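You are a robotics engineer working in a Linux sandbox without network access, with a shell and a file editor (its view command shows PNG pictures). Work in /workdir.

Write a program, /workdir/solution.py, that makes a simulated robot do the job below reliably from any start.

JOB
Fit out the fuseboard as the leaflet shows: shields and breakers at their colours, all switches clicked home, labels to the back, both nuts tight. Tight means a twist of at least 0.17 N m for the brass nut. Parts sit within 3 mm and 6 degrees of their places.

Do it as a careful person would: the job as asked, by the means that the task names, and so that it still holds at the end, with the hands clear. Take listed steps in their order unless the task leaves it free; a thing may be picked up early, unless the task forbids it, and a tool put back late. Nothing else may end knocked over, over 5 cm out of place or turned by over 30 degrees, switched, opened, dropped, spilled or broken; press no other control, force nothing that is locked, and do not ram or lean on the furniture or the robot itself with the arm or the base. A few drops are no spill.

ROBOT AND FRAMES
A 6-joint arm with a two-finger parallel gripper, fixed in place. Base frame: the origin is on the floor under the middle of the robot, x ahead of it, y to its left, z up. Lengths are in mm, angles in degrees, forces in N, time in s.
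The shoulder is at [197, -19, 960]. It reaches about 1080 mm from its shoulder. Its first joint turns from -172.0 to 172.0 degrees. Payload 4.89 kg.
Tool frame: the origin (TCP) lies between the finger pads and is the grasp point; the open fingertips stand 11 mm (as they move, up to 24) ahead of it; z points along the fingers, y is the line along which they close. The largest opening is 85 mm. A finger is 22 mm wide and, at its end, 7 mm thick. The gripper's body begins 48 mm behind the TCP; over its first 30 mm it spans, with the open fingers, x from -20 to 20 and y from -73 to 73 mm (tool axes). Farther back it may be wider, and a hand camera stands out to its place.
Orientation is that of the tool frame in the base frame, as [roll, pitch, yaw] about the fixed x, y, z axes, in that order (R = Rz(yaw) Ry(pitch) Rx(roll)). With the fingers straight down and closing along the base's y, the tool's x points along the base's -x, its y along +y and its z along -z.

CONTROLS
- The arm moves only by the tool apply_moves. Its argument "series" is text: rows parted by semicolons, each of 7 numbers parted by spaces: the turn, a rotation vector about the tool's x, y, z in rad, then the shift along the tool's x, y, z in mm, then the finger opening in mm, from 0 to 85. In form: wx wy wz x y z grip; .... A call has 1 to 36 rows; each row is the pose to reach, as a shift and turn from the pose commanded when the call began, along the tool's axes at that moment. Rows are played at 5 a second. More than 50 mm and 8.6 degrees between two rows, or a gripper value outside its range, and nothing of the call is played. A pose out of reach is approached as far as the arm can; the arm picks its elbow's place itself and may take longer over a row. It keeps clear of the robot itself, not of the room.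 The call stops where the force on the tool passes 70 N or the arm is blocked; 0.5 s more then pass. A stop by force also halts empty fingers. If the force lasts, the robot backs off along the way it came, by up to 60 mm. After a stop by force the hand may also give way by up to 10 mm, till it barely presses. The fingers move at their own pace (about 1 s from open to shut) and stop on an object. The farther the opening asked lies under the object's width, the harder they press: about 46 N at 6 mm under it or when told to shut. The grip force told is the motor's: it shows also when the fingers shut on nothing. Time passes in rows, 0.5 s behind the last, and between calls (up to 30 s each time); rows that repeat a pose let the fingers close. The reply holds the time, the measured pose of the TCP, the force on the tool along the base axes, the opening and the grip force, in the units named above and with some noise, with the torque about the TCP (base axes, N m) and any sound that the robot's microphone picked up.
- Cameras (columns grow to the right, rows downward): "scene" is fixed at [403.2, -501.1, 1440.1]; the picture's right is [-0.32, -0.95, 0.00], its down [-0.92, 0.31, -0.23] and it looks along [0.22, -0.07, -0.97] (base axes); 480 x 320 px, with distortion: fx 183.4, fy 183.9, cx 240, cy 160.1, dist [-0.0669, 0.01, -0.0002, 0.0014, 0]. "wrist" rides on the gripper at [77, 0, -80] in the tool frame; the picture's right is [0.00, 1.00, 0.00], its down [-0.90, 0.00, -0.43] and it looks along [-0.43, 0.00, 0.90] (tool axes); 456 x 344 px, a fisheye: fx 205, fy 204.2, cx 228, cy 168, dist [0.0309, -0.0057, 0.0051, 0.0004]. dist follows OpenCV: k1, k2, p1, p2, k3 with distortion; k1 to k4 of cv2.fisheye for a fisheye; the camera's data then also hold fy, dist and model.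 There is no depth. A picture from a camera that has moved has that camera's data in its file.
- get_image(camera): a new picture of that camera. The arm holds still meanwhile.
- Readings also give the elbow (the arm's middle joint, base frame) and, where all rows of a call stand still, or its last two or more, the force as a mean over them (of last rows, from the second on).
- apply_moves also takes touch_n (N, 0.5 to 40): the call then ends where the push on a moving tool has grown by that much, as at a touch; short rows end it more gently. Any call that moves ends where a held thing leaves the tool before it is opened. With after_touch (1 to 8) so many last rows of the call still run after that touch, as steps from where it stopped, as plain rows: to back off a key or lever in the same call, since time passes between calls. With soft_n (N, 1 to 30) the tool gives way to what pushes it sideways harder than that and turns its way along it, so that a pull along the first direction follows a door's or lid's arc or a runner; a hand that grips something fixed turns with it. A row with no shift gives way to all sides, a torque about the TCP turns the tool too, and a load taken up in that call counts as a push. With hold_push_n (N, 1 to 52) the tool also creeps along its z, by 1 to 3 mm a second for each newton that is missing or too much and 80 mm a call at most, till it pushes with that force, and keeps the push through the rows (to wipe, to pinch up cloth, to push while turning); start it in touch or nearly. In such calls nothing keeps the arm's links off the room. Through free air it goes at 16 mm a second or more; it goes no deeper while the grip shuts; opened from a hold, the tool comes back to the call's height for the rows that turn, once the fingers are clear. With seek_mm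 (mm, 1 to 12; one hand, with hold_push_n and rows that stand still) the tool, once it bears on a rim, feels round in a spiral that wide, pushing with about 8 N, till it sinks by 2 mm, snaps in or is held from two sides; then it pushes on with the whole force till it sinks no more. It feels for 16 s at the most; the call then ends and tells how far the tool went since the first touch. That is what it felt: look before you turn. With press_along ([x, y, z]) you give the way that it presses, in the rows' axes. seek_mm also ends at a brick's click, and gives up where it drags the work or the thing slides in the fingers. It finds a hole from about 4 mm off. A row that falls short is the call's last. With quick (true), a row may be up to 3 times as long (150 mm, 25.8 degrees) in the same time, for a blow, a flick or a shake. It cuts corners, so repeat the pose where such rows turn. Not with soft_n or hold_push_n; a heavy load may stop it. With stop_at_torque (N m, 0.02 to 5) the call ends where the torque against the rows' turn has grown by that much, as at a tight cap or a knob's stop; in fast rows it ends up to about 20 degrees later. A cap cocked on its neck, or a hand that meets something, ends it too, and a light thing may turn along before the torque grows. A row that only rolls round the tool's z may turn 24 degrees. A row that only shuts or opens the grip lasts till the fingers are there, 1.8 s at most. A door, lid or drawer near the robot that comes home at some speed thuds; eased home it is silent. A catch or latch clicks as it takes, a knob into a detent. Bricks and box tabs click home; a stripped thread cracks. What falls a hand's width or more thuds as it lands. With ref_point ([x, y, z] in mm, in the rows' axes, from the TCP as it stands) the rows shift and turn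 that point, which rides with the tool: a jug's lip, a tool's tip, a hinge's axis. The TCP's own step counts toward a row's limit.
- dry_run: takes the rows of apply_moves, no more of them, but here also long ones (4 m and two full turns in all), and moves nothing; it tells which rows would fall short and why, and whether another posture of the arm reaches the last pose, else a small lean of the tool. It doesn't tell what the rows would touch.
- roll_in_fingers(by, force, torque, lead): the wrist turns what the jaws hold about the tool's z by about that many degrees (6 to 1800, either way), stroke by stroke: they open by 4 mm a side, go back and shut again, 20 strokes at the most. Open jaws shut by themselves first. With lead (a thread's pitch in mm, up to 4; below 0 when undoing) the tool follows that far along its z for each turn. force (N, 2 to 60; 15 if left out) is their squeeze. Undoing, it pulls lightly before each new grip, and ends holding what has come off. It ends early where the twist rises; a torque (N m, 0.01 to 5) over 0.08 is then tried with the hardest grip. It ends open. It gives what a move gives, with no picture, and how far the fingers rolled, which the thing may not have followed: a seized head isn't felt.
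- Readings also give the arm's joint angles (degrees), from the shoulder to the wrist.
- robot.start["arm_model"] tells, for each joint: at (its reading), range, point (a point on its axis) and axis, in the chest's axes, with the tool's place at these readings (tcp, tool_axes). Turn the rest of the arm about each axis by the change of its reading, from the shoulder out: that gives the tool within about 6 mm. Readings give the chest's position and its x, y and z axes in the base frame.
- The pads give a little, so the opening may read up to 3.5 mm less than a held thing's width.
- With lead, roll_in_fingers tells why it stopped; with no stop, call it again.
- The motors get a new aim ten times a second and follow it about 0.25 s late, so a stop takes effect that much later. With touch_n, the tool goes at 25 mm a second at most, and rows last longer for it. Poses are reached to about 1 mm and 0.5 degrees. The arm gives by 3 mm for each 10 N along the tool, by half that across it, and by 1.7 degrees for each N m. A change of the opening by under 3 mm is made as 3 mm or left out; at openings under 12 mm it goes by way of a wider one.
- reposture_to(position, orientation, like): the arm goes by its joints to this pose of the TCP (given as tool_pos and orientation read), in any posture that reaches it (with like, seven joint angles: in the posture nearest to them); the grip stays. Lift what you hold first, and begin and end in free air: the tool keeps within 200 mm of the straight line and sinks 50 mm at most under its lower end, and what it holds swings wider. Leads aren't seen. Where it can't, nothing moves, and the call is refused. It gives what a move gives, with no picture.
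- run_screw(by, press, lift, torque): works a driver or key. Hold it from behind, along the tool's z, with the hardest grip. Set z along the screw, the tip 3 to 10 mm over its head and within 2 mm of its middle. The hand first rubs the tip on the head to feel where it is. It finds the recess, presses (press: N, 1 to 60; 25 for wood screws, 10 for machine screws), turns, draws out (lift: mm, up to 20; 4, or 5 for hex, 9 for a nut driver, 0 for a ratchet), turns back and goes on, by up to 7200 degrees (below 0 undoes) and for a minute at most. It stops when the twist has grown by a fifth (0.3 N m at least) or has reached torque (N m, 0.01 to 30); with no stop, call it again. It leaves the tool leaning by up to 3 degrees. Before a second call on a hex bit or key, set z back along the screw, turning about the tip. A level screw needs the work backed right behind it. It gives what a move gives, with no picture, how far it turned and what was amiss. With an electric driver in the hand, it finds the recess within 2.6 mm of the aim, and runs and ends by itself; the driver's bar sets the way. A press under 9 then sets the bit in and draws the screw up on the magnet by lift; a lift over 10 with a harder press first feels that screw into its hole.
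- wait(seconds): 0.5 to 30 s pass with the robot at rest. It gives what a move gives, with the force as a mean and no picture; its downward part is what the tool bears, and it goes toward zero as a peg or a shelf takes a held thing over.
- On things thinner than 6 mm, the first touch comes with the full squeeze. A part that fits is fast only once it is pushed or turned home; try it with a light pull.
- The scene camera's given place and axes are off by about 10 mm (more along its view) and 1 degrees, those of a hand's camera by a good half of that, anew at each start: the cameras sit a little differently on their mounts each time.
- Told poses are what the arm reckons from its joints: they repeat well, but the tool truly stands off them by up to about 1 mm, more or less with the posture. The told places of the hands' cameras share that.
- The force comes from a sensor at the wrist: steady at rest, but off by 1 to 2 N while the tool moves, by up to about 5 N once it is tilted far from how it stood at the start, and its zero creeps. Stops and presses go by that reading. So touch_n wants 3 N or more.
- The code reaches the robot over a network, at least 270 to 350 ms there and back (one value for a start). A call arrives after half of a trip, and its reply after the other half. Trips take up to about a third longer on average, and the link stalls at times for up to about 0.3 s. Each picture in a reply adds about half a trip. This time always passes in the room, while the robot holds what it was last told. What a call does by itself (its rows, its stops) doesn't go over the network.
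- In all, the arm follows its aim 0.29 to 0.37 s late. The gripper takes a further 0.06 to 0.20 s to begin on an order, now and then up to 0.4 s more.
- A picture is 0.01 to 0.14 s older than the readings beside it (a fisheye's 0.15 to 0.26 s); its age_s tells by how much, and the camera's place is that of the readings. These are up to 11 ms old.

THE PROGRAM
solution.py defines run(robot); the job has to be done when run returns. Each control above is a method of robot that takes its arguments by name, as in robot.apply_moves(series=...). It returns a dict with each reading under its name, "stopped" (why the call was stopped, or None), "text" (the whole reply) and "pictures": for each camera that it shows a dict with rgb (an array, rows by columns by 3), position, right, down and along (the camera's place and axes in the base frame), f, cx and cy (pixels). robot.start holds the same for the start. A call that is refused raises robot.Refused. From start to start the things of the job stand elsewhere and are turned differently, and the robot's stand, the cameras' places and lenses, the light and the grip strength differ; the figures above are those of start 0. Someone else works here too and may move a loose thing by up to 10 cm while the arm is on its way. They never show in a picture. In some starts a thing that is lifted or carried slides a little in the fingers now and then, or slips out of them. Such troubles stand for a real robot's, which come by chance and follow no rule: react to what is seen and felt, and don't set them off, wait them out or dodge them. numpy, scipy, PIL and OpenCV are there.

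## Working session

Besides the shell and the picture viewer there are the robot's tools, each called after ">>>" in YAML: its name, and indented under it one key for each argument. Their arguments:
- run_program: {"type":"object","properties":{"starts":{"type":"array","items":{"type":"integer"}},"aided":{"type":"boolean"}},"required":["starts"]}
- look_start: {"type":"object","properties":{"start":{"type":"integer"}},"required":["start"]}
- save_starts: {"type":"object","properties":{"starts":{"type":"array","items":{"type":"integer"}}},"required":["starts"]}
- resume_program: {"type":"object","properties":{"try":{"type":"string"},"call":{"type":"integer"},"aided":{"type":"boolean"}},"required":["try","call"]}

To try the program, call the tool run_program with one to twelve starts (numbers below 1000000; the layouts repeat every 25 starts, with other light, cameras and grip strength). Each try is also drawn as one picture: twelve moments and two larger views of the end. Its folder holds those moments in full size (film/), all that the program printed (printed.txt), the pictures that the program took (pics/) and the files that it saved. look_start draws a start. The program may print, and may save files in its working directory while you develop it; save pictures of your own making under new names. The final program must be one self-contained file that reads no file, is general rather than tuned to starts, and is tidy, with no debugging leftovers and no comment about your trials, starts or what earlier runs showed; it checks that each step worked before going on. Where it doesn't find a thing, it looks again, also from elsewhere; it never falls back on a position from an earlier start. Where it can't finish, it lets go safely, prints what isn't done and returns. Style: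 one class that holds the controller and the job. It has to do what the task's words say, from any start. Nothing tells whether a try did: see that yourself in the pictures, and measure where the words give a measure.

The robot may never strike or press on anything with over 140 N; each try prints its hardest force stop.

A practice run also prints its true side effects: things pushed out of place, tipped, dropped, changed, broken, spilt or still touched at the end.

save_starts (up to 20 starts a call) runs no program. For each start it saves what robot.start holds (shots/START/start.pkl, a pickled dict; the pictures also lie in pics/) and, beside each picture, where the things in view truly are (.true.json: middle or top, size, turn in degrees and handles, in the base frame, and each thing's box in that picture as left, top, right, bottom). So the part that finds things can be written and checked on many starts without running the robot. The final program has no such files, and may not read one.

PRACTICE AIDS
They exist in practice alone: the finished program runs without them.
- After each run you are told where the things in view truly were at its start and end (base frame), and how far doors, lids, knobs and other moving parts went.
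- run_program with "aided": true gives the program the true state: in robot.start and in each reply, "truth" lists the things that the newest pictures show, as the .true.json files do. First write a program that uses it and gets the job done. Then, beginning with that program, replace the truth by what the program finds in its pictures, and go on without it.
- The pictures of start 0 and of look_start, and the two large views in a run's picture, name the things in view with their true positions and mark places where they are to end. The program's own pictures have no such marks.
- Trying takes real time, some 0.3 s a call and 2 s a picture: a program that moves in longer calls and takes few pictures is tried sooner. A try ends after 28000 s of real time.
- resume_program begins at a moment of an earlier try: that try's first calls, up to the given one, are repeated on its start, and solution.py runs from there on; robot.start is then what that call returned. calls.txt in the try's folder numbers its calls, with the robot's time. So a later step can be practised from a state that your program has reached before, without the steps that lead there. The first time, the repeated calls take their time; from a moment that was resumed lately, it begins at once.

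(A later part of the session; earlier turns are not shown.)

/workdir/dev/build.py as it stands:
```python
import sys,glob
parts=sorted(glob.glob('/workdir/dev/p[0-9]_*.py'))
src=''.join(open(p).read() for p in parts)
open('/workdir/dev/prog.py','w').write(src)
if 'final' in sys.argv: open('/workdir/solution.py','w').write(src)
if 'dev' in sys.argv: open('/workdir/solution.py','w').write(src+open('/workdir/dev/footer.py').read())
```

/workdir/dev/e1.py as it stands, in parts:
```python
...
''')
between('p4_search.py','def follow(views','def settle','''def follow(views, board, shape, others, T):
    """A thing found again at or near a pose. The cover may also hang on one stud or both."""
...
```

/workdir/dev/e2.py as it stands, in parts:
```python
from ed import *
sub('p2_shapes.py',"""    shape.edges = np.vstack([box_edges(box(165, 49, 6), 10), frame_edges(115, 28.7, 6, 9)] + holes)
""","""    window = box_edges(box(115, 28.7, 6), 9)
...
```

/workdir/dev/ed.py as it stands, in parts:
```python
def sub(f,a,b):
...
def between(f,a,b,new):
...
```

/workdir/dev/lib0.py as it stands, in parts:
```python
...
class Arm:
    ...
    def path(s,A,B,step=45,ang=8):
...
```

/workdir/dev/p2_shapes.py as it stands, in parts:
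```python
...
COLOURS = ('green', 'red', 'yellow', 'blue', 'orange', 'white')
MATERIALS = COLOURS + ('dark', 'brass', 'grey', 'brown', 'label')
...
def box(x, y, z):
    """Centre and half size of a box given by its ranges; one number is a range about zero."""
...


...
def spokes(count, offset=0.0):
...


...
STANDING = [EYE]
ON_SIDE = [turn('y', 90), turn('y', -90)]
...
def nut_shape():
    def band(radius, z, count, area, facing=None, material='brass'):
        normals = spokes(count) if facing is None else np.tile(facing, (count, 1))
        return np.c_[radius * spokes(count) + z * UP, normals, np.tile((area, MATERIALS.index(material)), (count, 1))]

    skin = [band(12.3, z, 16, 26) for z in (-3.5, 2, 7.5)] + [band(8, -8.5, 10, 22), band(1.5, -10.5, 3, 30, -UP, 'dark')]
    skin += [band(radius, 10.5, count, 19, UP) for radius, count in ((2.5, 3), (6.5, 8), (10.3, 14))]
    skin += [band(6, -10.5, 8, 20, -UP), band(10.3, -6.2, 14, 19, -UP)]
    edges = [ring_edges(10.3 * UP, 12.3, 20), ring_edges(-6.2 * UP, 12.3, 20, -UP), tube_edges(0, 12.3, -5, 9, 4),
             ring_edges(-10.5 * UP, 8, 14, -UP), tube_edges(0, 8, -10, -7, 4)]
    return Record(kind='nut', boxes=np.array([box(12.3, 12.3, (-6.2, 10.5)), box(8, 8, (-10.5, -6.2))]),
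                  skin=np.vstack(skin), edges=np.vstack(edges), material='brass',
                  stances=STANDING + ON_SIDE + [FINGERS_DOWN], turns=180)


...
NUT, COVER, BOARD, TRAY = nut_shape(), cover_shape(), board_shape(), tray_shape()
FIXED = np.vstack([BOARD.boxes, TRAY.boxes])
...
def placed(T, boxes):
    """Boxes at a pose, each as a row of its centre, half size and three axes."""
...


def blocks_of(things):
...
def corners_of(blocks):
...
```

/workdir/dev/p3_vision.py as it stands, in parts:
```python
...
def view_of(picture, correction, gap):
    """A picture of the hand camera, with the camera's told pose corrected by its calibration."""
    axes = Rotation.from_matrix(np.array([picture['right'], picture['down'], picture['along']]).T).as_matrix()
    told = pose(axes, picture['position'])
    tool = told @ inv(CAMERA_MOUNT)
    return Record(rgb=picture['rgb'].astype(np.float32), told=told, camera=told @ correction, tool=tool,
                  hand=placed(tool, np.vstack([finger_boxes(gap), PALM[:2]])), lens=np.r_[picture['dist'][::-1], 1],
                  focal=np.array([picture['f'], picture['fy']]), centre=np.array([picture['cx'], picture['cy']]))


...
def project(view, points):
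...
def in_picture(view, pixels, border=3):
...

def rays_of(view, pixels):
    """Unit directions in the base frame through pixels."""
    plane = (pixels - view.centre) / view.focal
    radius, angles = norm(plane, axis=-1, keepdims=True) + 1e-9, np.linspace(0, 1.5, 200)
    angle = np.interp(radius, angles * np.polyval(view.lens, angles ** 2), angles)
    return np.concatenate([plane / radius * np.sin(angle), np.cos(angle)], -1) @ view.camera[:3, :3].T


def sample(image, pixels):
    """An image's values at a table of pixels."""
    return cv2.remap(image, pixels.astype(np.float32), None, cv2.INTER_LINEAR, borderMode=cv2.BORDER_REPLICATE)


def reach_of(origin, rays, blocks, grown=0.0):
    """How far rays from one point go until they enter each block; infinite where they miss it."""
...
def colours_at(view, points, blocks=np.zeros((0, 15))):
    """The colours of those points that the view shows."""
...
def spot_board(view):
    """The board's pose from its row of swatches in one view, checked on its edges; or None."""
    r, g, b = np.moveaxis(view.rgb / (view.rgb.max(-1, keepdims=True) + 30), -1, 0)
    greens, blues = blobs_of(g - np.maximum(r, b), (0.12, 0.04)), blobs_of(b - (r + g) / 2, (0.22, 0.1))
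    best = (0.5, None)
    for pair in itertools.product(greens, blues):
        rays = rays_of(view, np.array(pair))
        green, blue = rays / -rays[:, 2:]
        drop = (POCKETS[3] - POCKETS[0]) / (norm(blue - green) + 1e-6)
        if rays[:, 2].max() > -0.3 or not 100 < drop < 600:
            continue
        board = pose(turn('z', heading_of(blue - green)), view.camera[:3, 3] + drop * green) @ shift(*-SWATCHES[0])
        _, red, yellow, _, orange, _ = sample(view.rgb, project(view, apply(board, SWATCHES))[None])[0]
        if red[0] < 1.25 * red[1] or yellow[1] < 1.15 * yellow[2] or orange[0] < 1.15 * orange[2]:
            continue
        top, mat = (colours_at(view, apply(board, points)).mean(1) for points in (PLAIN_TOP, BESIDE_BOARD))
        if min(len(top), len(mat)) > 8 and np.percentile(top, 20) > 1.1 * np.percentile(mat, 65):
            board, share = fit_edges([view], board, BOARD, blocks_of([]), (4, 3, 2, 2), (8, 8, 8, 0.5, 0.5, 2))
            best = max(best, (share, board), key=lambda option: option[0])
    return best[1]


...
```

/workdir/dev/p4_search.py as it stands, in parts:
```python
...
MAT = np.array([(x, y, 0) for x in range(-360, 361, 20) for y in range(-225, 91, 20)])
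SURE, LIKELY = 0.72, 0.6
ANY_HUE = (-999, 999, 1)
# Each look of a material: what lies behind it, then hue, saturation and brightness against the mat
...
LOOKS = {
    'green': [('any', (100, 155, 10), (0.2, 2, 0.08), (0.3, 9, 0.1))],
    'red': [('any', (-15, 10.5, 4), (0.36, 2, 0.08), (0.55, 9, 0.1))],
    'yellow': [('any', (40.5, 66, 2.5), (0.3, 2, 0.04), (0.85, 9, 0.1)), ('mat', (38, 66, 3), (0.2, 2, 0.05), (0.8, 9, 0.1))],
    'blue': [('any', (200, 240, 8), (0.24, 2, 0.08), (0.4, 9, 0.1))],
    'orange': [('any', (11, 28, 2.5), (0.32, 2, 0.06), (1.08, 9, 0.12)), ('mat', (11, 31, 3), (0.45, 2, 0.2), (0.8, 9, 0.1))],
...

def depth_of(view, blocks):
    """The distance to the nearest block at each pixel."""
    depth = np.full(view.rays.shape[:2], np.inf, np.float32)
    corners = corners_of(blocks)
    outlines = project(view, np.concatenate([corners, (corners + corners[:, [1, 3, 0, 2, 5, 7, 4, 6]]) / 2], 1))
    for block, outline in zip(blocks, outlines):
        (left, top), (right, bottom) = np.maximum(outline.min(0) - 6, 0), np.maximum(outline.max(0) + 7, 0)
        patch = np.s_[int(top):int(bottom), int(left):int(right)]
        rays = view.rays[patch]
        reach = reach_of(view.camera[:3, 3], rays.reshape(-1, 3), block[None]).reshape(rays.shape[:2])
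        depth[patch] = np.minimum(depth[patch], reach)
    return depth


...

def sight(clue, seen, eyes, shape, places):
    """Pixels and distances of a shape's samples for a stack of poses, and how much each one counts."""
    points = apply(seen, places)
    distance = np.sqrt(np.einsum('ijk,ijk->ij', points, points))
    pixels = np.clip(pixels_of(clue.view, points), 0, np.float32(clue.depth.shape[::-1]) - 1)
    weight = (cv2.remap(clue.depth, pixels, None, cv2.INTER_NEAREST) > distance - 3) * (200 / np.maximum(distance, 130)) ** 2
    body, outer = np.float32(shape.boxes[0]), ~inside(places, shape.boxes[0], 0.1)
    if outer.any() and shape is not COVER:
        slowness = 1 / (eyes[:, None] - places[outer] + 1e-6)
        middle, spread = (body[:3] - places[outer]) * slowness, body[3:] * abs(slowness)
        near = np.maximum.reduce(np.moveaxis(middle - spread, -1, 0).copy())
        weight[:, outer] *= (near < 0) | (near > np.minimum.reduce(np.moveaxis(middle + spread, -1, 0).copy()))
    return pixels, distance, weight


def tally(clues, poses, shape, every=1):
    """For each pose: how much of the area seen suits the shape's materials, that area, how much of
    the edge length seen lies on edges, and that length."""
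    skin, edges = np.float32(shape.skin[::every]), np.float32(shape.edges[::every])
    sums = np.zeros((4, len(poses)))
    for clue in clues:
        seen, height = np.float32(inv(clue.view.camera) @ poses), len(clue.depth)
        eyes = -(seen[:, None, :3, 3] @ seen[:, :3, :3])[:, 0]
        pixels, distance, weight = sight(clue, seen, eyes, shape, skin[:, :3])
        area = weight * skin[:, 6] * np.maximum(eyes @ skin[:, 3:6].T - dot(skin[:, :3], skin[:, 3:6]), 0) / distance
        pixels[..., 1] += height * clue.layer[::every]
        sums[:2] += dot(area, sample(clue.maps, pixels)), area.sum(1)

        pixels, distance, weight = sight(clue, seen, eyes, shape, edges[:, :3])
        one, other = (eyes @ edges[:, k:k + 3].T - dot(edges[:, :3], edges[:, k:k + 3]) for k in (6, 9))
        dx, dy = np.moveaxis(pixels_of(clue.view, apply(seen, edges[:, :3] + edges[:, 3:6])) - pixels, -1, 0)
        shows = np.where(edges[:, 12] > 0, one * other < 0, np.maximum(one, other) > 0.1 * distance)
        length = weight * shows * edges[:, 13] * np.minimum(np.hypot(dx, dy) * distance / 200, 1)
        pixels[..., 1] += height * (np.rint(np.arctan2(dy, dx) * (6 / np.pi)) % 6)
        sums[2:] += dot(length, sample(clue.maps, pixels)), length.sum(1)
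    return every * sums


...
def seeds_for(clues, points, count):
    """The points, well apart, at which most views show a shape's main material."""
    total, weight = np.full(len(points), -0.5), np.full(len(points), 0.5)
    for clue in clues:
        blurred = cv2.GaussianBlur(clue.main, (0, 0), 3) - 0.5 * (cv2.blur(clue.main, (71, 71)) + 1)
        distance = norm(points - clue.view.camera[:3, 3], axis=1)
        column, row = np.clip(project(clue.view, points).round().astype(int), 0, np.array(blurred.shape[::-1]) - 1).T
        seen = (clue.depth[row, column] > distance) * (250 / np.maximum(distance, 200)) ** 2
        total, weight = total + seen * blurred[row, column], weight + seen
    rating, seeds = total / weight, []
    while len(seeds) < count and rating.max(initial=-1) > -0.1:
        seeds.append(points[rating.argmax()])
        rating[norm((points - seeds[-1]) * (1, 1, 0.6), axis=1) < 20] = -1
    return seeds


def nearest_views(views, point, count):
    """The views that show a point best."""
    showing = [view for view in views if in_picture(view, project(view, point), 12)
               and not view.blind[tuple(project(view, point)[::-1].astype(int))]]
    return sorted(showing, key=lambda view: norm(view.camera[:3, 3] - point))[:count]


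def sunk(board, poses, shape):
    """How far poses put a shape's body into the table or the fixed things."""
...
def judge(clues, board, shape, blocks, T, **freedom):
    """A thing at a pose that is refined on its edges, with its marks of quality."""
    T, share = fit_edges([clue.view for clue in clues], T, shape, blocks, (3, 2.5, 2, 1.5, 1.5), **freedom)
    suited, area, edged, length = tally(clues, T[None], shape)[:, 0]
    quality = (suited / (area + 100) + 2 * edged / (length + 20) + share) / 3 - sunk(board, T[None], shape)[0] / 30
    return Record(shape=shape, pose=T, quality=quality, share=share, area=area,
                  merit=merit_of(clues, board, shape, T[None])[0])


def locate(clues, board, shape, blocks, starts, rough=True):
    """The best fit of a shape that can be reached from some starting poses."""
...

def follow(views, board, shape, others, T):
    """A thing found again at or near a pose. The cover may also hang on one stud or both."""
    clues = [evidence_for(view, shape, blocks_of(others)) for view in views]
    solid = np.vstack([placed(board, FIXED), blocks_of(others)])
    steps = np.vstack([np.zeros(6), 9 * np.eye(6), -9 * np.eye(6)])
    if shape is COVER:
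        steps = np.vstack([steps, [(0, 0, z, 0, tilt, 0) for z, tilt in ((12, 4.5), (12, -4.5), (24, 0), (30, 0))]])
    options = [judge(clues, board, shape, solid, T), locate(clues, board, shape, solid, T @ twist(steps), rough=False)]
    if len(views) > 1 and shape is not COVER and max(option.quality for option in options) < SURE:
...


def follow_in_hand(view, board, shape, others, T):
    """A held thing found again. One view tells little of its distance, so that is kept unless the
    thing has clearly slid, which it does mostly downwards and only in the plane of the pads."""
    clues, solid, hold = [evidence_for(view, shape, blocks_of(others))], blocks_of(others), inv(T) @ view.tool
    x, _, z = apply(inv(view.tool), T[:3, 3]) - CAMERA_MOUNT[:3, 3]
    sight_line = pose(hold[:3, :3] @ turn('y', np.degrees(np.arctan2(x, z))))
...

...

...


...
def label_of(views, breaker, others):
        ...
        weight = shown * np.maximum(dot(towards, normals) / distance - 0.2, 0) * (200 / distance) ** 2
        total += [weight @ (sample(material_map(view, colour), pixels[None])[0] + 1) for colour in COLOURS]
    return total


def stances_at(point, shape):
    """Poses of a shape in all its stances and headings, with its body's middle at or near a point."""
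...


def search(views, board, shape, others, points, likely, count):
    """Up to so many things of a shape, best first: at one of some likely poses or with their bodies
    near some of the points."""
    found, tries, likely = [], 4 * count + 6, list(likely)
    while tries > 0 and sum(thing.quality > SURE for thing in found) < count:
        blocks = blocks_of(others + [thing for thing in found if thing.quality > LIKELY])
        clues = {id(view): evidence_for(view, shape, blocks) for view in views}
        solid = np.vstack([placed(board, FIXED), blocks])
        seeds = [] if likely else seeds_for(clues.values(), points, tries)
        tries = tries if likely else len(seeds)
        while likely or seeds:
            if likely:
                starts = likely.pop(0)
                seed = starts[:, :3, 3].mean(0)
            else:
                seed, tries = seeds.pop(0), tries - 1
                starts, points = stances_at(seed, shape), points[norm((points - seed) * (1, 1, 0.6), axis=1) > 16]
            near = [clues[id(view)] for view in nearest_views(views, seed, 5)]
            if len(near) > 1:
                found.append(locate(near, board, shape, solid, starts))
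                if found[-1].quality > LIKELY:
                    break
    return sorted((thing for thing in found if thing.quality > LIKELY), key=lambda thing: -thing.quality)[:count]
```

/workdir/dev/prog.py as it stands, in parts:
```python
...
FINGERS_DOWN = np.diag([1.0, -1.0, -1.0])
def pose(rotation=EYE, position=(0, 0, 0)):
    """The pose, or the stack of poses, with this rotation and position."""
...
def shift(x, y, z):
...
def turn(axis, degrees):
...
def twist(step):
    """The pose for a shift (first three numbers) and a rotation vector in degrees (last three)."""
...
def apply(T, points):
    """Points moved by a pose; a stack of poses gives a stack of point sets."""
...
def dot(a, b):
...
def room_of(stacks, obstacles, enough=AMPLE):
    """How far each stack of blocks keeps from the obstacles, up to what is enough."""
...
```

```bash
cd /workdir/dev; sed -n 290,570p p6_job.py
```

```text
        homes = self.board @ shift(0, 0, COVER_RELEASE - COVER_SEAT if part.shape is COVER else 0) @ place.homes
        nearness = [min(apart(part.pose, other.pose)[0], apart(homes[0], other.pose)[0]) for other in self.loose]
        neighbours = [self.loose[k] for k in np.argsort(nearness)
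                      if self.loose[k] is not part and nearness[k] < 100 + part.shape.boxes[0, 3]]
        for least in (1.2, 0.0, -1.5):
            move = self.move_for(part, homes, least)
            for other in neighbours:
                move = move or self.move_for(part, homes, least, other) and self.move_for(other, None, least)
            if move:
                return move
        part.failed = []
        for other in neighbours:
            move = self.move_for(other, None, 0.0)
            if move:
                return move
        self.forget(part)
        raise Trouble(f'no grasp for the {place.name}')

    def pick(self, move, views):
        """Close the fingers on a part, after a last look that it is still there."""
        part, before = move.part, move.part.pose
        self.grip = move.opening
        self.travel(backed_off(part.pose @ move.hold))
        views = views + [self.look()]
        others = self.things(part)
        last = follow(views[-1:], self.board, part.shape, others, part.pose)
        middles = project(views[-1], np.array([last.pose[:3, 3], before[:3, 3]]))
        if last.quality < SEEN - 0.1 or norm(middles[0] - middles[1]) > 4:
            raise Trouble(f'a {part.shape.kind} has moved')
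        part.pose = settle(views, part.pose, part.shape, np.vstack([placed(self.board, FIXED), blocks_of(others)]))
        grasp = part.pose @ move.hold
        self.glide([backed_off(grasp, STANDOFF - 10)])
        self.feel(grasp, 5, 4)
        if apart(self.tool, grasp)[0] < 4:
            self.set_grip(0)
            if move.width - (10 if abs(move.hold[2, 1]) > 0.9 else 3.5) < self.gap < move.width + 3:
                self.held = move
                return
        part.failed.append(grasp)
        self.let_go(move.opening)
        raise Trouble(f'the grasp on a {part.shape.kind} failed')

    def let_go(self, opening):
        """Open the fingers and draw the hand back."""
        self.set_grip(opening)
        self.held = None
        self.glide([backed_off(self.aim, 15), backed_off(self.aim, 50)])

    def still_held(self):
        move = self.held
        move.part.pose = self.tool @ inv(move.hold)
        if self.gap < min(move.width - 11, 0.6 * move.width):
            raise Trouble(f'a {move.part.shape.kind} slipped out of the fingers')

    def bring_over(self, move, height):
        """Carry the held part over its rest, see how it sits in the fingers, and line it up."""
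        part = move.part
        for _ in range(3):
            self.travel(moved(move.rest, height * UP) @ move.hold)
            self.still_held()
            view = self.look()
            found = follow_in_hand(view, self.board, part.shape, self.things(part), view.tool @ inv(move.hold))
            if found.quality < SEEN - 0.18:
                raise Trouble(f'a {part.shape.kind} sits badly in the fingers')
            mm, degrees = apart(view.tool @ inv(move.hold), found.pose)
            part.pose, move.hold = found.pose, inv(found.pose) @ view.tool
            if move.seats:
                rest = inv(self.board) @ move.rest
                self.refit_board([view])
                move.rest = self.board @ rest
            if mm < 4 and degrees < 5:
                break
        obstacles = np.vstack([furniture(self.board), blocks_of(self.things(part))])
        if hand_room((move.rest @ move.hold)[None], move.boxes, obstacles)[0] < -2.5:
            raise Trouble(f'a {part.shape.kind} has shifted too far in the fingers')
        self.glide([moved(move.rest, (height - 8) * UP) @ move.hold])

    def height_over(self, move):
        """How far the held part is above its rest."""
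        self.still_held()
        return move.part.pose[2, 3] - move.rest[2, 3]

    def lower(self, move, entry, short=0.0):
        """Lower the held part until it bears, feeling for the hole if it stops on a rim.
        It should get to within a short way of its rest."""
        for _ in range(3):
            self.bring_over(move, entry + 24)
            beyond = 3 if entry else 8
            self.feel(moved(move.rest, (short - beyond) * UP) @ move.hold, 4, entry + 3 - short + beyond)
            if entry and short + 2.8 < self.height_over(move) < entry + 4:
                self.seek(8, 4)
            if self.height_over(move) < short + 2.8:
                return
            self.feel(moved(self.aim, 12 * UP), 25)
        raise Trouble(f'a {move.part.shape.kind} does not go down')

    def set_down(self):
        """Put the held part down on a free spot of the mat, as it hangs in the fingers."""
        move = self.held
        obstacles = np.vstack([furniture(self.board), blocks_of(self.things(move.part))])
        if move.part.shape is COVER:
            rests = self.board @ pose(turn('z', [[0], [180]]), (0, -161, 6))
        else:
            rests = mat_rests(self.board, move.part, [self.board[:3, :3].T @ move.part.pose[:3, :3]], obstacles)
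        tools = rests @ move.hold
        room = hand_room(pose(EYE, 15 * UP) @ tools, move.boxes, obstacles, 12.0) - apart(self.aim, tools)[1] / 30
        goal = tools[room.argmax()] if len(tools) else self.aim
        self.travel(moved(goal, 40 * UP))
        self.feel(moved(goal, -15 * UP), 4, 35)
        self.still_held()
        self.let_go(self.gap + 14)

    def click_home(self, part):
        """Press a switch down until it clicks: by its ends, and if the pads slip, with a fingertip."""
        clicks, start = self.clicks, self.aim
        for depth in range(8, 29, 4):
            goal = moved(start, -depth * UP)
            if self.play(line(self.aim, goal, 2) + [goal] * 2) or self.clicks > clicks or self.force[2] > 36:
                break
        self.glide([moved(self.aim, (self.tool[2, 3] - self.aim[2, 3]) * UP)])
        part.fast = self.clicks > clicks
        if not part.fast:
            resting = self.force[2]
            self.play([moved(self.aim, 2.5 * UP)] * 4)
            part.fast = self.force[2] < min(resting, 0) - 3.5
            self.play([moved(self.aim, -2.5 * UP)] * 2)
        self.let_go(self.held.opening)
        if not part.fast:
            body = part.shape.boxes[0]
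            self.touch_with_tips(apply(part.pose, (0, 7, body[2] + body[5])))
            for force in (40, 52):
                if self.clicks == clicks:
                    self.play([self.aim] * 10, hold_push_n=force)
            self.aim, part.fast = self.tool, self.clicks > clicks
            self.glide([moved(self.aim, 50 * UP)])

    def touch_with_tips(self, point):
        """Bring the shut fingertips down on a point."""
        headings = heading_of(self.board[:3, 0]) + np.c_[[0, 180]]
        tools = pose(turn('z', headings) @ FINGERS_DOWN, point + fingertip(0) * UP)
        tool = tools[np.nan_to_num(abs(joints_for(tools)[:, 5]), nan=999).argmin()]
        self.grip = 0.0
        self.travel(moved(tool, 25 * UP))
        if not self.feel(moved(tool, -8 * UP), 4, 14):
            self.glide([moved(tool, 30 * UP)])
            raise Trouble('the fingertips met nothing')

    def tighten(self, part):
        """Run a nut down its stud until it is tight."""
        self.seek(6, 3)
        for _ in range(6):
            stopped = self.note(self.robot.roll_in_fingers(by=1800, force=15, torque=NUT_TORQUE, lead=1.0))
            self.aim = self.tool
            if stopped:
                part.fast = 'twist' in stopped
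                break
        self.let_go(self.held.opening)

    def ease_cover(self, cover):
        """A cover that hangs on top of a stud is rubbed about with the fingertips until it drops."""
        ends = apply(cover.pose, [(x, 0, 6) for x in (-135, 135)])
        self.touch_with_tips(ends[ends[:, 2].argmax()])
        self.seek(5, 5)
        self.glide([moved(self.aim, 60 * UP)])

    def fasten(self, move, place):
        part = move.part
        part.pose = self.home_near(move.rest, place)
        if part.shape is NUT:
            self.tighten(part)
        elif part.shape in (BREAKER, MAIN):
            self.click_home(part)
        else:
            self.let_go(move.width + 7)

    def carry_out(self, move, place):
        """Lift the held part and put it where the move says."""
        part, kind = move.part, move.part.shape.kind
        if self.feel(moved(self.aim, (14 + ENTRY[kind]) * UP), 18) and self.gap > move.width / 2:
            part.failed.append(part.pose @ move.hold)
            self.let_go(move.opening)
            raise Trouble(f'a {kind} is stuck')
        self.still_held()
        part.failed, part.fast = [], False
        if move.seats:
            self.lower(move, ENTRY[kind], {'nut': 5.4, 'breaker': 1.5, 'main': 1.5, 'cover': 2.0}.get(kind, 0.0))
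            self.fasten(move, place)
        else:
            self.lower(move, ENTRY[kind] if move.slotted else 0.0)
            self.let_go(move.opening)

    # -------------------------------------------------------------------------------------- the job

    def advance(self, place):
        """Look at a place's part, and either see it home or take it one move nearer."""
        part = self.part_for(place)
        if part is None:
            return self.hunt()
        views = self.inspect(part)
        if part is not self.part_for(place):
            return None
        sideways, height, _ = self.offset(part, place)
        if self.at_home(part, place) and (part.fast or part.shape.kind in ('shield', 'cover')):
            self.loose, place.part = [thing for thing in self.loose if thing is not part], part
            part.pose = self.home_near(part.pose, place)
        elif part.shape is COVER and sideways < 6 and 0 < height < 30:
            self.ease_cover(part)
        elif self.engaged(part, place):
            part.pose = moved(self.home_near(part.pose, place), height * UP)
            move = plan(part, part.pose[None], self.board, blocks_of(self.things(part)), -1.5, 1)
            if move is None:
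                raise Trouble(f'no grasp for the {place.name}')
            self.pick(move, views)
            self.feel(moved(self.aim, -(height + 1) * UP), 4, 10)
            self.fasten(move, place)
        else:
            move = self.next_move(part, place)
            if move.part is not part:
                views = self.inspect(move.part)
                move = self.move_for(move.part, None, 1.2) or self.move_for(move.part, None, -1.5)
            if move:
                self.pick(move, views)
                self.carry_out(move, place)
        return None

    def recover(self):
        """After trouble: get the hand free and empty."""
        self.play([moved(self.aim, 15 * UP)] * 3, touch_n=20)
        if self.held:
            part = self.held.part
            try:
                self.still_held()
                self.set_down()
            except Trouble:
                self.forget(part)
                self.held, self.grip = None, 85.0
                self.play([moved(self.aim, 30 * UP)] * 2)
                return True
        return False

    def work(self):
        views = self.find_board()
        self.take_stock(views + self.survey(OVER_TRAY), apply(self.board, SEARCH_POINTS))
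        attempts, audit_due = {place.name: 0 for place in self.places}, False
        while True:
            place = next((place for place in self.places if not place.part), None)
            if place is None and not audit_due:
                return
            try:
                if audit_due:
                    audit_due = False
                    self.audit()
                    continue
                attempts[place.name] += 1
                if attempts[place.name] > ATTEMPTS:
                    return
                self.advance(place)
                audit_due = bool(place.part) and place.name in ('white shield', 'main switch', 'right nut')
            except (Trouble, self.robot.Refused) as trouble:
                print(f'Trouble: {trouble}')
                audit_due = self.recover()

    def run(self):
        try:
            self.work()
            self.grip = 85.0
            self.travel(within_reach(self.board @ camera_at((0, -200, 300), -90)))
        except (Trouble, self.robot.Refused) as trouble:
            print(f'Trouble: {trouble}')
        undone = [place.name for place in self.places if not place.part]
        print('Not done: ' + ', '.join(undone) if undone else 'The fuseboard is fitted out.')


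def run(robot):
    FuseboardJob(robot).run()
```

```bash
cd /workdir/dev; cat dv.py ed.py t_mem.py t_nut.py t_f.py all.sh; ls /workdir /workdir/runs* 2>/dev/null | head -80
```

```text
from prog import *
import prog,pickle,time
from show import sheet
CAL=pickle.load(open('/workdir/data/cal.pkl','rb'))
def load(s):
    d=pickle.load(open('/workdir/data/s%d.pkl'%s,'rb')); B,c=CAL[s]
    V={n:view_of(p,c,85) for n,p in d['views'] if p}
    return B,V,d['truth']
def shape_for(kind,mat): return {'breaker':BREAKER,'main':MAIN,'nut':NUT,'cover':COVER}.get(kind) or SHIELDS[COLOURS.index(mat)]
def overlay(v,things,k=1.5,crop=(0,240,40,416),col=(255,0,255)):
    im=cv2.resize(np.ascontiguousarray(v.rgb[...,::-1]).astype(np.uint8),None,fx=k,fy=k,interpolation=cv2.INTER_CUBIC)
    for t in things:
        m=match_edges(v,t.pose,t.shape,blocks_of([]),2)
        if m:
            for p in project(v,apply(t.pose,m.points)): cv2.circle(im,tuple(((p+.5)*k-.5).round().astype(int)),1 if k>1.9 else 0,col,-1)
    return np.ascontiguousarray(im[int(crop[0]*k):int(crop[1]*k),int(crop[2]*k):int(crop[3]*k)][::-1,::-1])
def lv(run,n,prep=True):
    d=Record(**pickle.load(open('/workdir/runs/%s/v%03d.pkl'%(run,n),'rb'))); d.rgb=d.rgb.astype(np.float32); d.n=n
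    d.parts=[Record(shape=shape_for(k,m),pose=T) for k,m,T in d.things]
    if prep and d.board is not None: prepare(d,d.board,d.grey)
    return d
def held(v): return min(v.parts,key=lambda p:norm(p.pose[:3,3]-v.tool[:3,3]))
def zoom(v,things,centre,r=60,k=4,cols=((255,0,255),(0,255,255),(0,0,255)),txt=None):
    c=project(v,centre).round().astype(int)
    im=cv2.getRectSubPix(np.ascontiguousarray(v.rgb[...,::-1]).astype(np.uint8),(2*r+1,2*r+1),(float(c[0]),float(c[1])))
    im=cv2.resize(im,None,fx=k,fy=k,interpolation=cv2.INTER_CUBIC)
    for t,col in zip(things,list(cols)*9):
        m=match_edges(v,t.pose,t.shape,blocks_of([]),2)
        if m:
            for p in project(v,apply(t.pose,m.points)): cv2.circle(im,tuple(((p-c+r+.5)*k-.5).round().astype(int)),1,col,-1)
    im=np.ascontiguousarray(im[::-1,::-1]); cv2.putText(im,txt or str(v.n),(5,20),0,.6,(0,255,0),2); return im
def sub(f,a,b):
    s=open(f).read(); assert s.count(a)==1,(f,a,s.count(a)); open(f,'w').write(s.replace(a,b))
def between(f,a,b,new):
    s=open(f).read(); i=s.index(a); j=s.index(b,i+1) if b else len(s); open(f,'w').write(s[:i]+new+s[j:])
import resource,time
m('start')
import numpy,cv2,scipy.optimize,scipy.ndimage,scipy.spatial.transform; m('libs')
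from dv import *; m('import')
class R: start=dict(orientation=[180,0,180],tool_pos=[0,0,0],finger_gap=85,contact_force=[0,0,0],text='',stopped=None)
j=FuseboardJob(R); vs=[lv('017_start2',n) for n in range(10,26)]; j.board=vs[0].board; m('views')
j.take_stock(vs,apply(j.board,SEARCH_POINTS)); m('stock'); del vs; m('freed')
for pl in j.places:
    p=j.part_for(pl)
    if p: j.next_move(p,pl)
m('plan')
from dv import *
import re,glob,sys
np.set_printoptions(linewidth=200,suppress=True,precision=1)
for f in sorted(glob.glob('../runs/01[7-9]_*/log.txt')):
    R=f.split('/')[2]
    for l in open(f):
        m=re.search(r'follow nut v\[([\d, ]+)\] q(\S+) a\S+ \((\S+) (\S+) (\S+)\|.* t\d+/(\d+)',l)
        if not m: continue
        ns=eval('['+m[1]+']'); tilt=int(m[6]); pos=np.array([float(m[k]) for k in (3,4,5)])
        if len(ns)!=2 or (tilt<20 and (pos[2]>40 or ns[0]%3)): continue
        vs=[lv(R,n) for n in ns]; v=vs[-1]; P=apply(v.board,pos)
        o=[p for p in v.parts if norm(p.pose[:3,3]-P)>20 or p.shape is not NUT]
        clues=[evidence_for(w,NUT,blocks_of(o)) for w in vs]; solid=np.vstack([placed(v.board,FIXED),blocks_of(o)])
        out=[]
        for st in (STANDING,ON_SIDE,[FINGERS_DOWN]):
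            sh=Record(**vars(NUT)); sh.stances=st
            r=locate(clues,v.board,NUT,solid,stances_at(P,sh)); out.append('t%3.0f q%.2f s%.2f m%4.0f'%(lean(r.pose[:3,2]),r.quality,r.share,r.merit))
        print(R[4:],ns,'true',tilt,'|',' | '.join(out))
from dv import *
import sys
R=sys.argv[1]; kind=sys.argv[2]; ns=list(map(int,sys.argv[3:]))
vs=[lv(R,n) for n in ns]; v=vs[-1]
look=v.camera[:3,3]+v.camera[:3,2]*0
c=min([p for p in v.parts if kind in (p.shape.kind,p.shape.material)],key=lambda p:sum(norm(p.pose[:2,3]-w.camera[:2,3]) for w in vs))
t=time.time(); f=follow(vs,v.board,c.shape,[p for p in v.parts if p is not c],c.pose)
print(ns,'q%.2f m%.0f'%(f.quality,f.merit),untwist(inv(v.board)@f.pose).round(1),'tilt',lean(f.pose[:3,2]).round(),'%.1fs'%(time.time()-t))
sheet([zoom(w,[f],f.pose[:3,3],r=60,k=4) for w in vs],3)
export OMP_NUM_THREADS=1 OPENBLAS_NUM_THREADS=1; cd /workdir/dev; python build.py; (python $1 'range(0,25,2)' $2 > /tmp/o1 2>&1 &  python $1 'range(1,25,2)' $2 > /tmp/o2 2>&1; wait); sort -s -n -k1,1 /tmp/o1 /tmp/o2
/workdir:
data
dev
pics
runs
shots
solution.py
start0

/workdir/runs:
003_start8
004_start0
005_start0
006_start0
007_start0
008_start0
009_start0
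010_start0
011_start0
011_start1
011_start10
011_start11
011_start2
011_start3
011_start4
011_start5
011_start6
011_start7
011_start8
011_start9
012_start12
012_start13
012_start14
012_start15
012_start16
012_start17
012_start18
012_start19
012_start20
012_start21
012_start22
012_start23
013_start24
013_start3
014_start0
015_start1
015_start10
015_start14
015_start17
015_start18
015_start2
015_start22
015_start23
015_start3
015_start6
015_start7
015_start8
016_start1
017_start1
017_start10
017_start14
017_start17
017_start18
017_start2
017_start22
017_start23
017_start3
017_start6
017_start7
017_start8
```

```bash
cd /workdir/dev; python build.py; export OMP_NUM_THREADS=1; python t_mem.py; grep -h TROUBLE ../runs/017_*/log.txt | cut -c1-90; for r in 1 2 3 6 7 10 17; do echo -n "$r: "; grep -c TROUBLE ../runs/017_start$r/log.txt; done
```

```text
start 10 MB peak 10 now
libs 90 MB peak 90 now
import 124 MB peak 124 now
views 248 MB peak 243 now
stock 626 MB peak 521 now
freed 626 MB peak 375 now
plan 626 MB peak 361 now
 242 !! TROUBLE stopped in row 4: the held thing left the tool; the commanded pose is now 
 628 !! TROUBLE stopped in row 14: the held thing left the tool; the commanded pose is now
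 677 !! TROUBLE no grasp for the red breaker
 788 !! TROUBLE no grasp for the red breaker
 820 !! TROUBLE no grasp for the red breaker
1007 !! TROUBLE no grasp for the red breaker
 648 !! TROUBLE no grasp for the red breaker
 843 !! TROUBLE no grasp for the red breaker
 875 !! TROUBLE no grasp for the red breaker
 910 !! TROUBLE no grasp for the red breaker
 942 !! TROUBLE no grasp for the red breaker
 974 !! TROUBLE no grasp for the red breaker
 367 !! TROUBLE the grasp on a shield failed
 376 !! TROUBLE a shield is not where it was
1416 !! TROUBLE the grasp on a nut failed
1515 !! TROUBLE a nut is not where it was
1: 6
2: 0
3: 2
6: 2
7: 0
10: 0
17: 6
```

```bash
cd /workdir/dev; export OMP_NUM_THREADS=1; time python t_nut.py
```

```text
start1 [30, 31] true 0 | t  5 q0.95 s0.79 m2311 | t 76 q0.76 s0.59 m1667 | t  5 q0.95 s0.78 m2278
start1 [150, 149] true 88 | t  4 q0.64 s0.66 m 570 | t 89 q0.74 s0.85 m 688 | t177 q0.62 s0.73 m 596
start1 [168, 169] true 88 | t 18 q0.63 s0.67 m 653 | t 93 q0.71 s0.80 m 713 | t  8 q0.60 s0.64 m 566
start1 [194, 195] true 88 | t 19 q0.67 s0.70 m 591 | t 90 q0.77 s0.87 m 752 | t179 q0.60 s0.67 m 604
start1 [214, 213] true 88 | t  7 q0.62 s0.67 m 589 | t 88 q0.72 s0.82 m 708 | t  8 q0.61 s0.68 m 550
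start10 [117, 118] true 0 | t  5 q0.88 s0.79 m1784 | t 71 q0.65 s0.58 m1074 | t  6 q0.89 s0.81 m1786
start2 [105, 106] true 0 | t  5 q0.93 s0.83 m2134 | t 72 q0.73 s0.59 m1521 | t  5 q0.93 s0.83 m2125
start3 [135, 136] true 0 | t  5 q0.94 s0.84 m1662 | t 97 q0.72 s0.64 m1180 | t  6 q0.93 s0.84 m1648
start3 [135, 136] true 0 | t  6 q0.89 s0.75 m1683 | t 93 q0.74 s0.65 m1191 | t  9 q0.88 s0.77 m1636
start3 [150, 151] true 0 | t  4 q0.90 s0.77 m2459 | t  6 q0.90 s0.77 m2362 | t  4 q0.92 s0.80 m2483
start3 [150, 151] true 0 | t  5 q0.92 s0.77 m2525 | t 64 q0.72 s0.56 m1790 | t  7 q0.92 s0.77 m2557
start3 [156, 157] true 0 | t  4 q0.91 s0.72 m2619 | t  8 q0.90 s0.73 m2361 | t  5 q0.92 s0.76 m2600
start6 [118, 119] true 88 | t 19 q0.61 s0.68 m 695 | t 88 q0.68 s0.81 m 821 | t 13 q0.58 s0.67 m 590
start6 [139, 140] true 88 | t 11 q0.71 s0.69 m1215 | t 88 q0.72 s0.74 m1193 | t 43 q0.65 s0.64 m1065
start6 [145, 146] true 88 | t 22 q0.69 s0.64 m1460 | t 86 q0.66 s0.66 m1269 | t 11 q0.65 s0.57 m1383
start6 [150, 151] true 88 | t  4 q0.81 s0.62 m2139 | t 87 q0.87 s0.84 m2160 | t 15 q0.75 s0.56 m2007
start6 [153, 154] true 88 | t  7 q0.77 s0.57 m2079 | t 87 q0.86 s0.83 m2175 | t  7 q0.77 s0.56 m2079
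real	0m8.111s
user	0m7.851s
sys	0m0.151s
```

```bash
cd /workdir/dev; cp -r /workdir/dev /workdir/dev_bak1 2>/dev/null; cat > /tmp/e.py <<'EOF'
import sys; sys.path.insert(0,'/workdir/dev')
from ed import *
f='p3_vision.py'
between(f,'def rays_of(view, pixels):','def sample(image','''def directions_of(view, pixels):
    """Unit directions in the camera's frame through pixels."""
    plane = (pixels - view.centre) / view.focal
    radius, angles = norm(plane, axis=-1, keepdims=True) + 1e-9, np.linspace(0, 1.5, 200)
    angle = np.interp(radius, angles * np.polyval(view.lens, angles ** 2), angles)
    return np.concatenate([plane / radius * np.sin(angle), np.cos(angle)], -1)


''')
sub(f,"rays = rays_of(view, np.array(pair))","rays = directions_of(view, np.array(pair)) @ view.camera[:3, :3].T")
sub(f,"Record(rgb=picture['rgb'].astype(np.float32), told","Record(rgb=np.array(picture['rgb'], np.uint8), told")
sub(f,'''    return cv2.remap(image, pixels.astype(np.float32), None, cv2.INTER_LINEAR, borderMode=cv2.BORDER_REPLICATE)''',
'''    values = cv2.remap(image, pixels.astype(np.float32), None, cv2.INTER_LINEAR, borderMode=cv2.BORDER_REPLICATE)
    return values.astype(np.float32)''')
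sub(f,"view.rgb / (view.rgb.max(-1, keepdims=True) + 30)","view.rgb / (view.rgb.max(-1, keepdims=True) + 30.0)")
f='p4_search.py'
between(f,'def depth_of(view, blocks):','def sight(clue','''FAR, DIRECTIONS = 60000, {}


def packed(values):
    """Values from -1 to 1 as bytes."""
    return np.rint(127 * (np.clip(values, -1, 1) + 1)).astype(np.uint8)


def unpacked(values):
    return np.float32(values) / 127 - 1


def depth_of(view, blocks):
    """The distance to the nearest block at each pixel."""
    depth = np.full(view.rays.shape[:2], FAR, np.uint16)
    corners = corners_of(blocks)
    outlines = project(view, np.concatenate([corners, (corners + corners[:, [1, 3, 0, 2, 5, 7, 4, 6]]) / 2], 1))
    for block, outline in zip(blocks, outlines):
        (left, top), (right, bottom) = np.maximum(outline.min(0) - 6, 0), np.maximum(outline.max(0) + 7, 0)
        patch = np.s_[int(top):int(bottom), int(left):int(right)]
        rays = view.rays[patch].reshape(-1, 3) @ np.float32(view.camera[:3, :3].T)
        reach = reach_of(view.camera[:3, 3], rays, block[None]).reshape(depth[patch].shape)
        depth[patch] = np.minimum(depth[patch], reach + 0.5)
    return depth


def prepare(view, board, grey):
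    """Work out what the fixed things hide in a view, and the mat's grey in it.
    The grey of an earlier view serves where this one shows too little of the mat."""
    pixels, lens = np.dstack(np.indices(view.rgb.shape[:2])[::-1]), (*view.focal, *view.centre, *view.lens)
    if lens not in DIRECTIONS:
        DIRECTIONS[lens] = directions_of(view, pixels).astype(np.float32)
    view.rays, view.maps = DIRECTIONS[lens], {}
    fixed = placed(board, np.vstack([BOARD.boxes, TRAY.boxes[1:]]))
    blind = ~in_picture(view, pixels) | (depth_of(view, view.hand + np.r_[0, 0, 0, 1, 1, 1, [0] * 9]) < FAR)
    view.depth = np.where(blind, np.uint16(0), depth_of(view, fixed))
    over_mat = depth_of(view, placed(board, box(373, (-236, 98), (-1, 0))[None])) < FAR
    view.behind = np.where(view.depth < FAR, GROUNDS.index('stand'), over_mat).astype(np.uint8)
    mat = colours_at(view, apply(board, MAT), fixed) + 5
    if grey is not None:
        balanced = mat / grey
        mat = mat[np.ptp(balanced, axis=1) < 0.13 * balanced.max(1)]
    elif len(mat):
        mat = mat[mat[:, 2] / mat[:, 0] > np.percentile(mat[:, 2] / mat[:, 0], 55)]
    view.grey = np.median(mat[mat[:, 1] >= np.percentile(mat[:, 1], 40)], 0) if len(mat) > 12 else grey
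    return view


def material_map(view, material):
    """How well each pixel suits a material, packed."""
    if material == 'label':
        return np.maximum.reduce([material_map(view, colour) for colour in COLOURS])
    if material not in view.maps:
        balanced = cv2.GaussianBlur((np.float32(view.rgb) + 5) / np.float32(view.grey), (0, 0), 0.6)
        hue, saturation, value = cv2.split(cv2.cvtColor(balanced, cv2.COLOR_RGB2HSV))
        features, best = (hue - np.float32(360) * (hue > 330), saturation, value), np.float32(-1)
        for behind, *limits in LOOKS[material]:
            fit = np.minimum.reduce([np.minimum(x - low, high - x) / soft for x, (low, high, soft) in zip(features, limits)])
            best = np.maximum(best, fit if behind == 'any' else np.where(view.behind == GROUNDS.index(behind), fit, -1))
        view.maps[material] = packed(best)
    return view.maps[material]


def edge_maps(view):
    """For six directions, how much each pixel looks like an edge that runs that way, packed."""
    if 'edges' not in view.maps:
        tone = cv2.GaussianBlur(np.log(np.float32(view.rgb) + 30), (0, 0), 0.9)
        dx, dy = (cv2.Sobel(tone, -1, *order, scale=0.125) for order in ((1, 0), (0, 1)))
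        xx, xy, yy = (cv2.transform(a * b, np.full((1, 3), 1 / 3)) for a, b in ((dx, dx), (dx, dy), (dy, dy)))
        across = [np.sqrt(abs(float(s * s) * xx - float(2 * s * c) * xy + float(c * c) * yy)) for c, s, _ in spokes(12)[:6]]
        ridges = (np.tanh(np.maximum(across[k] - across[k - 3] - 0.004, 0) / 0.035) for k in range(6))
        view.maps['edges'] = [packed(cv2.GaussianBlur(m, (0, 0), 1.0) - 0.7 * cv2.blur(m, (15, 15))) for m in ridges]
    return view.maps['edges']


def evidence_for(view, shape, others):
    """The edge maps and those of a shape's materials, one under the other, without what other things
    account for. The cover accounts only for what is brown, as a part may lie on it."""
    used, layer = np.unique(shape.skin[:, 7].astype(int), return_inverse=True)
    depth, ceiling = view.depth, np.full(view.depth.shape, packed(1.0))
    for covers in (False, True):
        theirs = depth_of(view, blocks_of([other for other in others if (other.shape is COVER) == covers]))
        taken = cv2.dilate((theirs < view.depth).astype(np.uint8), np.ones((3, 3), np.uint8)) > 0
        limit = np.maximum(packed(1.0) - material_map(view, 'brown'), packed(0.0)) if covers and taken.any() else packed(0.0)
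        depth, ceiling = np.minimum(depth, theirs), np.where(taken, np.minimum(ceiling, limit), ceiling)
    maps = [np.minimum(material_map(view, MATERIALS[k]), ceiling) for k in used]
    main = np.maximum(maps[list(used).index(MATERIALS.index(shape.material))], np.minimum(np.max(maps, 0), packed(0.4)))
    return Record(view=view, maps=np.vstack(edge_maps(view) + maps), depth=depth, layer=6 + layer, main=main,
                  others=blocks_of(others))


''')
sub(f,"ANY_HUE = (-999, 999, 1)","ANY_HUE, GROUNDS = (-999, 999, 1), ('table', 'mat', 'stand')")
sub(f,"dot(area, sample(clue.maps, pixels))","dot(area, unpacked(sample(clue.maps, pixels)))")
sub(f,"dot(length, sample(clue.maps, pixels))","dot(length, unpacked(sample(clue.maps, pixels)))")
sub(f,"blurred = cv2.GaussianBlur(clue.main, (0, 0), 3) - 0.5 * (cv2.blur(clue.main, (71, 71)) + 1)",
 "blurred = cv2.GaussianBlur(unpacked(clue.main), (0, 0), 3) - 0.5 * (cv2.blur(unpacked(clue.main), (71, 71)) + 1)")
sub(f,"and not view.blind[tuple(project(view, point)[::-1].astype(int))]]","and view.depth[tuple(project(view, point)[::-1].astype(int))] > 0]")
sub(f,"total += [weight @ (sample(material_map(view, colour), pixels[None])[0] + 1) for colour in COLOURS]",
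 "total += [weight @ (unpacked(sample(material_map(view, colour), pixels[None])[0]) + 1) for colour in COLOURS]")
sub(f,'''    quality = (suited / (area + 100) + 2 * edged / (length + 20) + share) / 3 - sunk(board, T[None], shape)[0] / 30
''','''    overlap = -room_of(placed(T[None], shape.boxes[:1]), clues[0].others, -5.0)[0] - 5
    quality = (suited / (area + 100) + 2 * edged / (length + 20) + share) / 3 - (sunk(board, T[None], shape)[0] + overlap) / 30
''')
between(f,'def follow(views','def follow_in_hand','''def rank_of(option):
    """What fits of one thing in unlike stances are compared by. A nut looks much the same from all sides,
    so its edges count for more; a lying one, whose curved top has few, is given the benefit of the doubt."""
    if option.shape is NUT:
        return option.quality + option.share + 0.08 * (abs(option.pose[2, 2]) < 0.5)
    return option.merit


def locate_near(clues, board, shape, blocks, point):
    """The best fit of a shape in any of its stances with its body's middle near a point."""
    headings = turn('z', np.arange(0, shape.turns, 20)[:, None])
    offsets, options = np.vstack([np.zeros(3), 0.4 * norm(shape.boxes[0, 3:]) * spokes(6)]), []
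    for stances in (STANDING, ON_SIDE) if shape is NUT else (shape.stances,):
        rotations = np.vstack([headings @ stance for stance in stances])
        starts = pose(rotations[:, None], point + offsets) @ shift(*-shape.boxes[0, :3])
        options.append(locate(clues, board, shape, blocks, starts.reshape(-1, 4, 4)))
    return max(options, key=rank_of)


def follow(views, board, shape, others, T):
    """A thing found again at or near a pose. The cover may also hang on one stud or both."""
    clues = [evidence_for(view, shape, others) for view in views]
    solid = np.vstack([placed(board, FIXED), blocks_of(others)])
    steps = np.vstack([np.zeros(6), 9 * np.eye(6), -9 * np.eye(6)])
    if shape is COVER:
        steps = np.vstack([steps, [(0, 0, z, 0, tilt, 0) for z, tilt in ((12, 4.5), (12, -4.5), (24, 0), (30, 0))]])
    kept, local = judge(clues, board, shape, solid, T), locate(clues, board, shape, solid, T @ twist(steps), rough=False)
    best = kept if kept.merit + 0.03 * abs(kept.merit) > local.merit else local
    if len(views) > 1 and shape is not COVER and best.quality < (0.86 if shape is NUT else SURE):
        other = locate_near(clues, board, shape, solid, apply(T, shape.boxes[0, :3]))
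        if rank_of(other) > rank_of(best) + 0.03 * abs(rank_of(best)):
            return other
    return best


''')
sub(f,"clues, solid, hold = [evidence_for(view, shape, blocks_of(others))]","clues, solid, hold = [evidence_for(view, shape, others)]")
between(f,'def stances_at(point',None,'''def search(views, board, shape, others, points, likely, count):
    """Up to so many things of a shape, best first: at one of some likely poses or with their bodies
    near some of the points."""
    found, tries, likely = [], 4 * count + 6, list(likely)
    while tries > 0 and sum(thing.quality > SURE for thing in found) < count:
        known, clues = others + found, {}
        clues.update((id(view), evidence_for(view, shape, known)) for view in views)
        solid = np.vstack([placed(board, FIXED), blocks_of(known)])
        seeds = [] if likely else seeds_for(clues.values(), points, tries)
        tries, thing = tries if likely else len(seeds), None
        while (likely or seeds) and not (thing and thing.quality > LIKELY):
            if likely:
                starts = likely.pop(0)
                seed, fit = starts[:, :3, 3].mean(0), partial(locate, starts=starts)
            else:
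                seed, tries = seeds.pop(0), tries - 1
                points, fit = points[norm((points - seed) * (1, 1, 0.6), axis=1) > 16], partial(locate_near, point=seed)
            near = [clues[id(view)] for view in nearest_views(views, seed, 5)]
            thing = fit(near, board, shape, solid) if len(near) > 1 else None
        if thing and thing.quality > LIKELY:
            found.append(thing)
    return sorted(found, key=lambda thing: -thing.quality)[:count]
''')
sub('p2_shapes.py',"""material='brass',
                  stances=STANDING + ON_SIDE + [FINGERS_DOWN], turns=180)""","""material='brass', turns=180)""")
sub('dv.py',"d.rgb=d.rgb.astype(np.float32); ","")
EOF
python /tmp/e.py; grep -n "stances_at\|\.blind\|rays_of\|evidence_for" p*.py; python build.py; export OMP_NUM_THREADS=1; time python t_mem.py
```

```text
p4_search.py:101:def evidence_for(view, shape, others):
p4_search.py:262:    clues = [evidence_for(view, shape, others) for view in views]
p4_search.py:279:    clues, solid, hold = [evidence_for(view, shape, others)], blocks_of(others), inv(T) @ view.tool
p4_search.py:330:        clues.update((id(view), evidence_for(view, shape, known)) for view in views)
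prog.py:419:def rays_of(view, pixels):
prog.py:562:        rays = rays_of(view, np.array(pair))
prog.py:635:    view.rays = rays_of(view, pixels).astype(np.float32)
prog.py:637:    view.blind = ~in_picture(view, pixels) | np.isfinite(depth_of(view, view.hand + np.r_[0, 0, 0, 1, 1, 1, [0] * 9]))
prog.py:680:def evidence_for(view, shape, others):
prog.py:687:    depth = np.where(view.blind, 0, np.minimum(np.minimum(view.depth, theirs), 1e4)).astype(np.float32)
prog.py:764:               and not view.blind[tuple(project(view, point)[::-1].astype(int))]]
prog.py:817:    clues = [evidence_for(view, shape, blocks_of(others)) for view in views]
prog.py:824:        options.append(locate(clues, board, shape, solid, stances_at(apply(T, shape.boxes[0, :3]), shape)))
prog.py:831:    clues, solid, hold = [evidence_for(view, shape, blocks_of(others))], blocks_of(others), inv(T) @ view.tool
prog.py:876:def stances_at(point, shape):
prog.py:890:        clues = {id(view): evidence_for(view, shape, blocks) for view in views}
prog.py:900:                starts, points = stances_at(seed, shape), points[norm((points - seed) * (1, 1, 0.6), axis=1) > 16]
start 10 MB peak 10 now
libs 90 MB peak 90 now
import 124 MB peak 124 now
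views 151 MB peak 142 now
stock 243 MB peak 226 now
freed 243 MB peak 150 now
plan 243 MB peak 150 now
real	0m9.775s
user	0m9.659s
sys	0m0.181s
```

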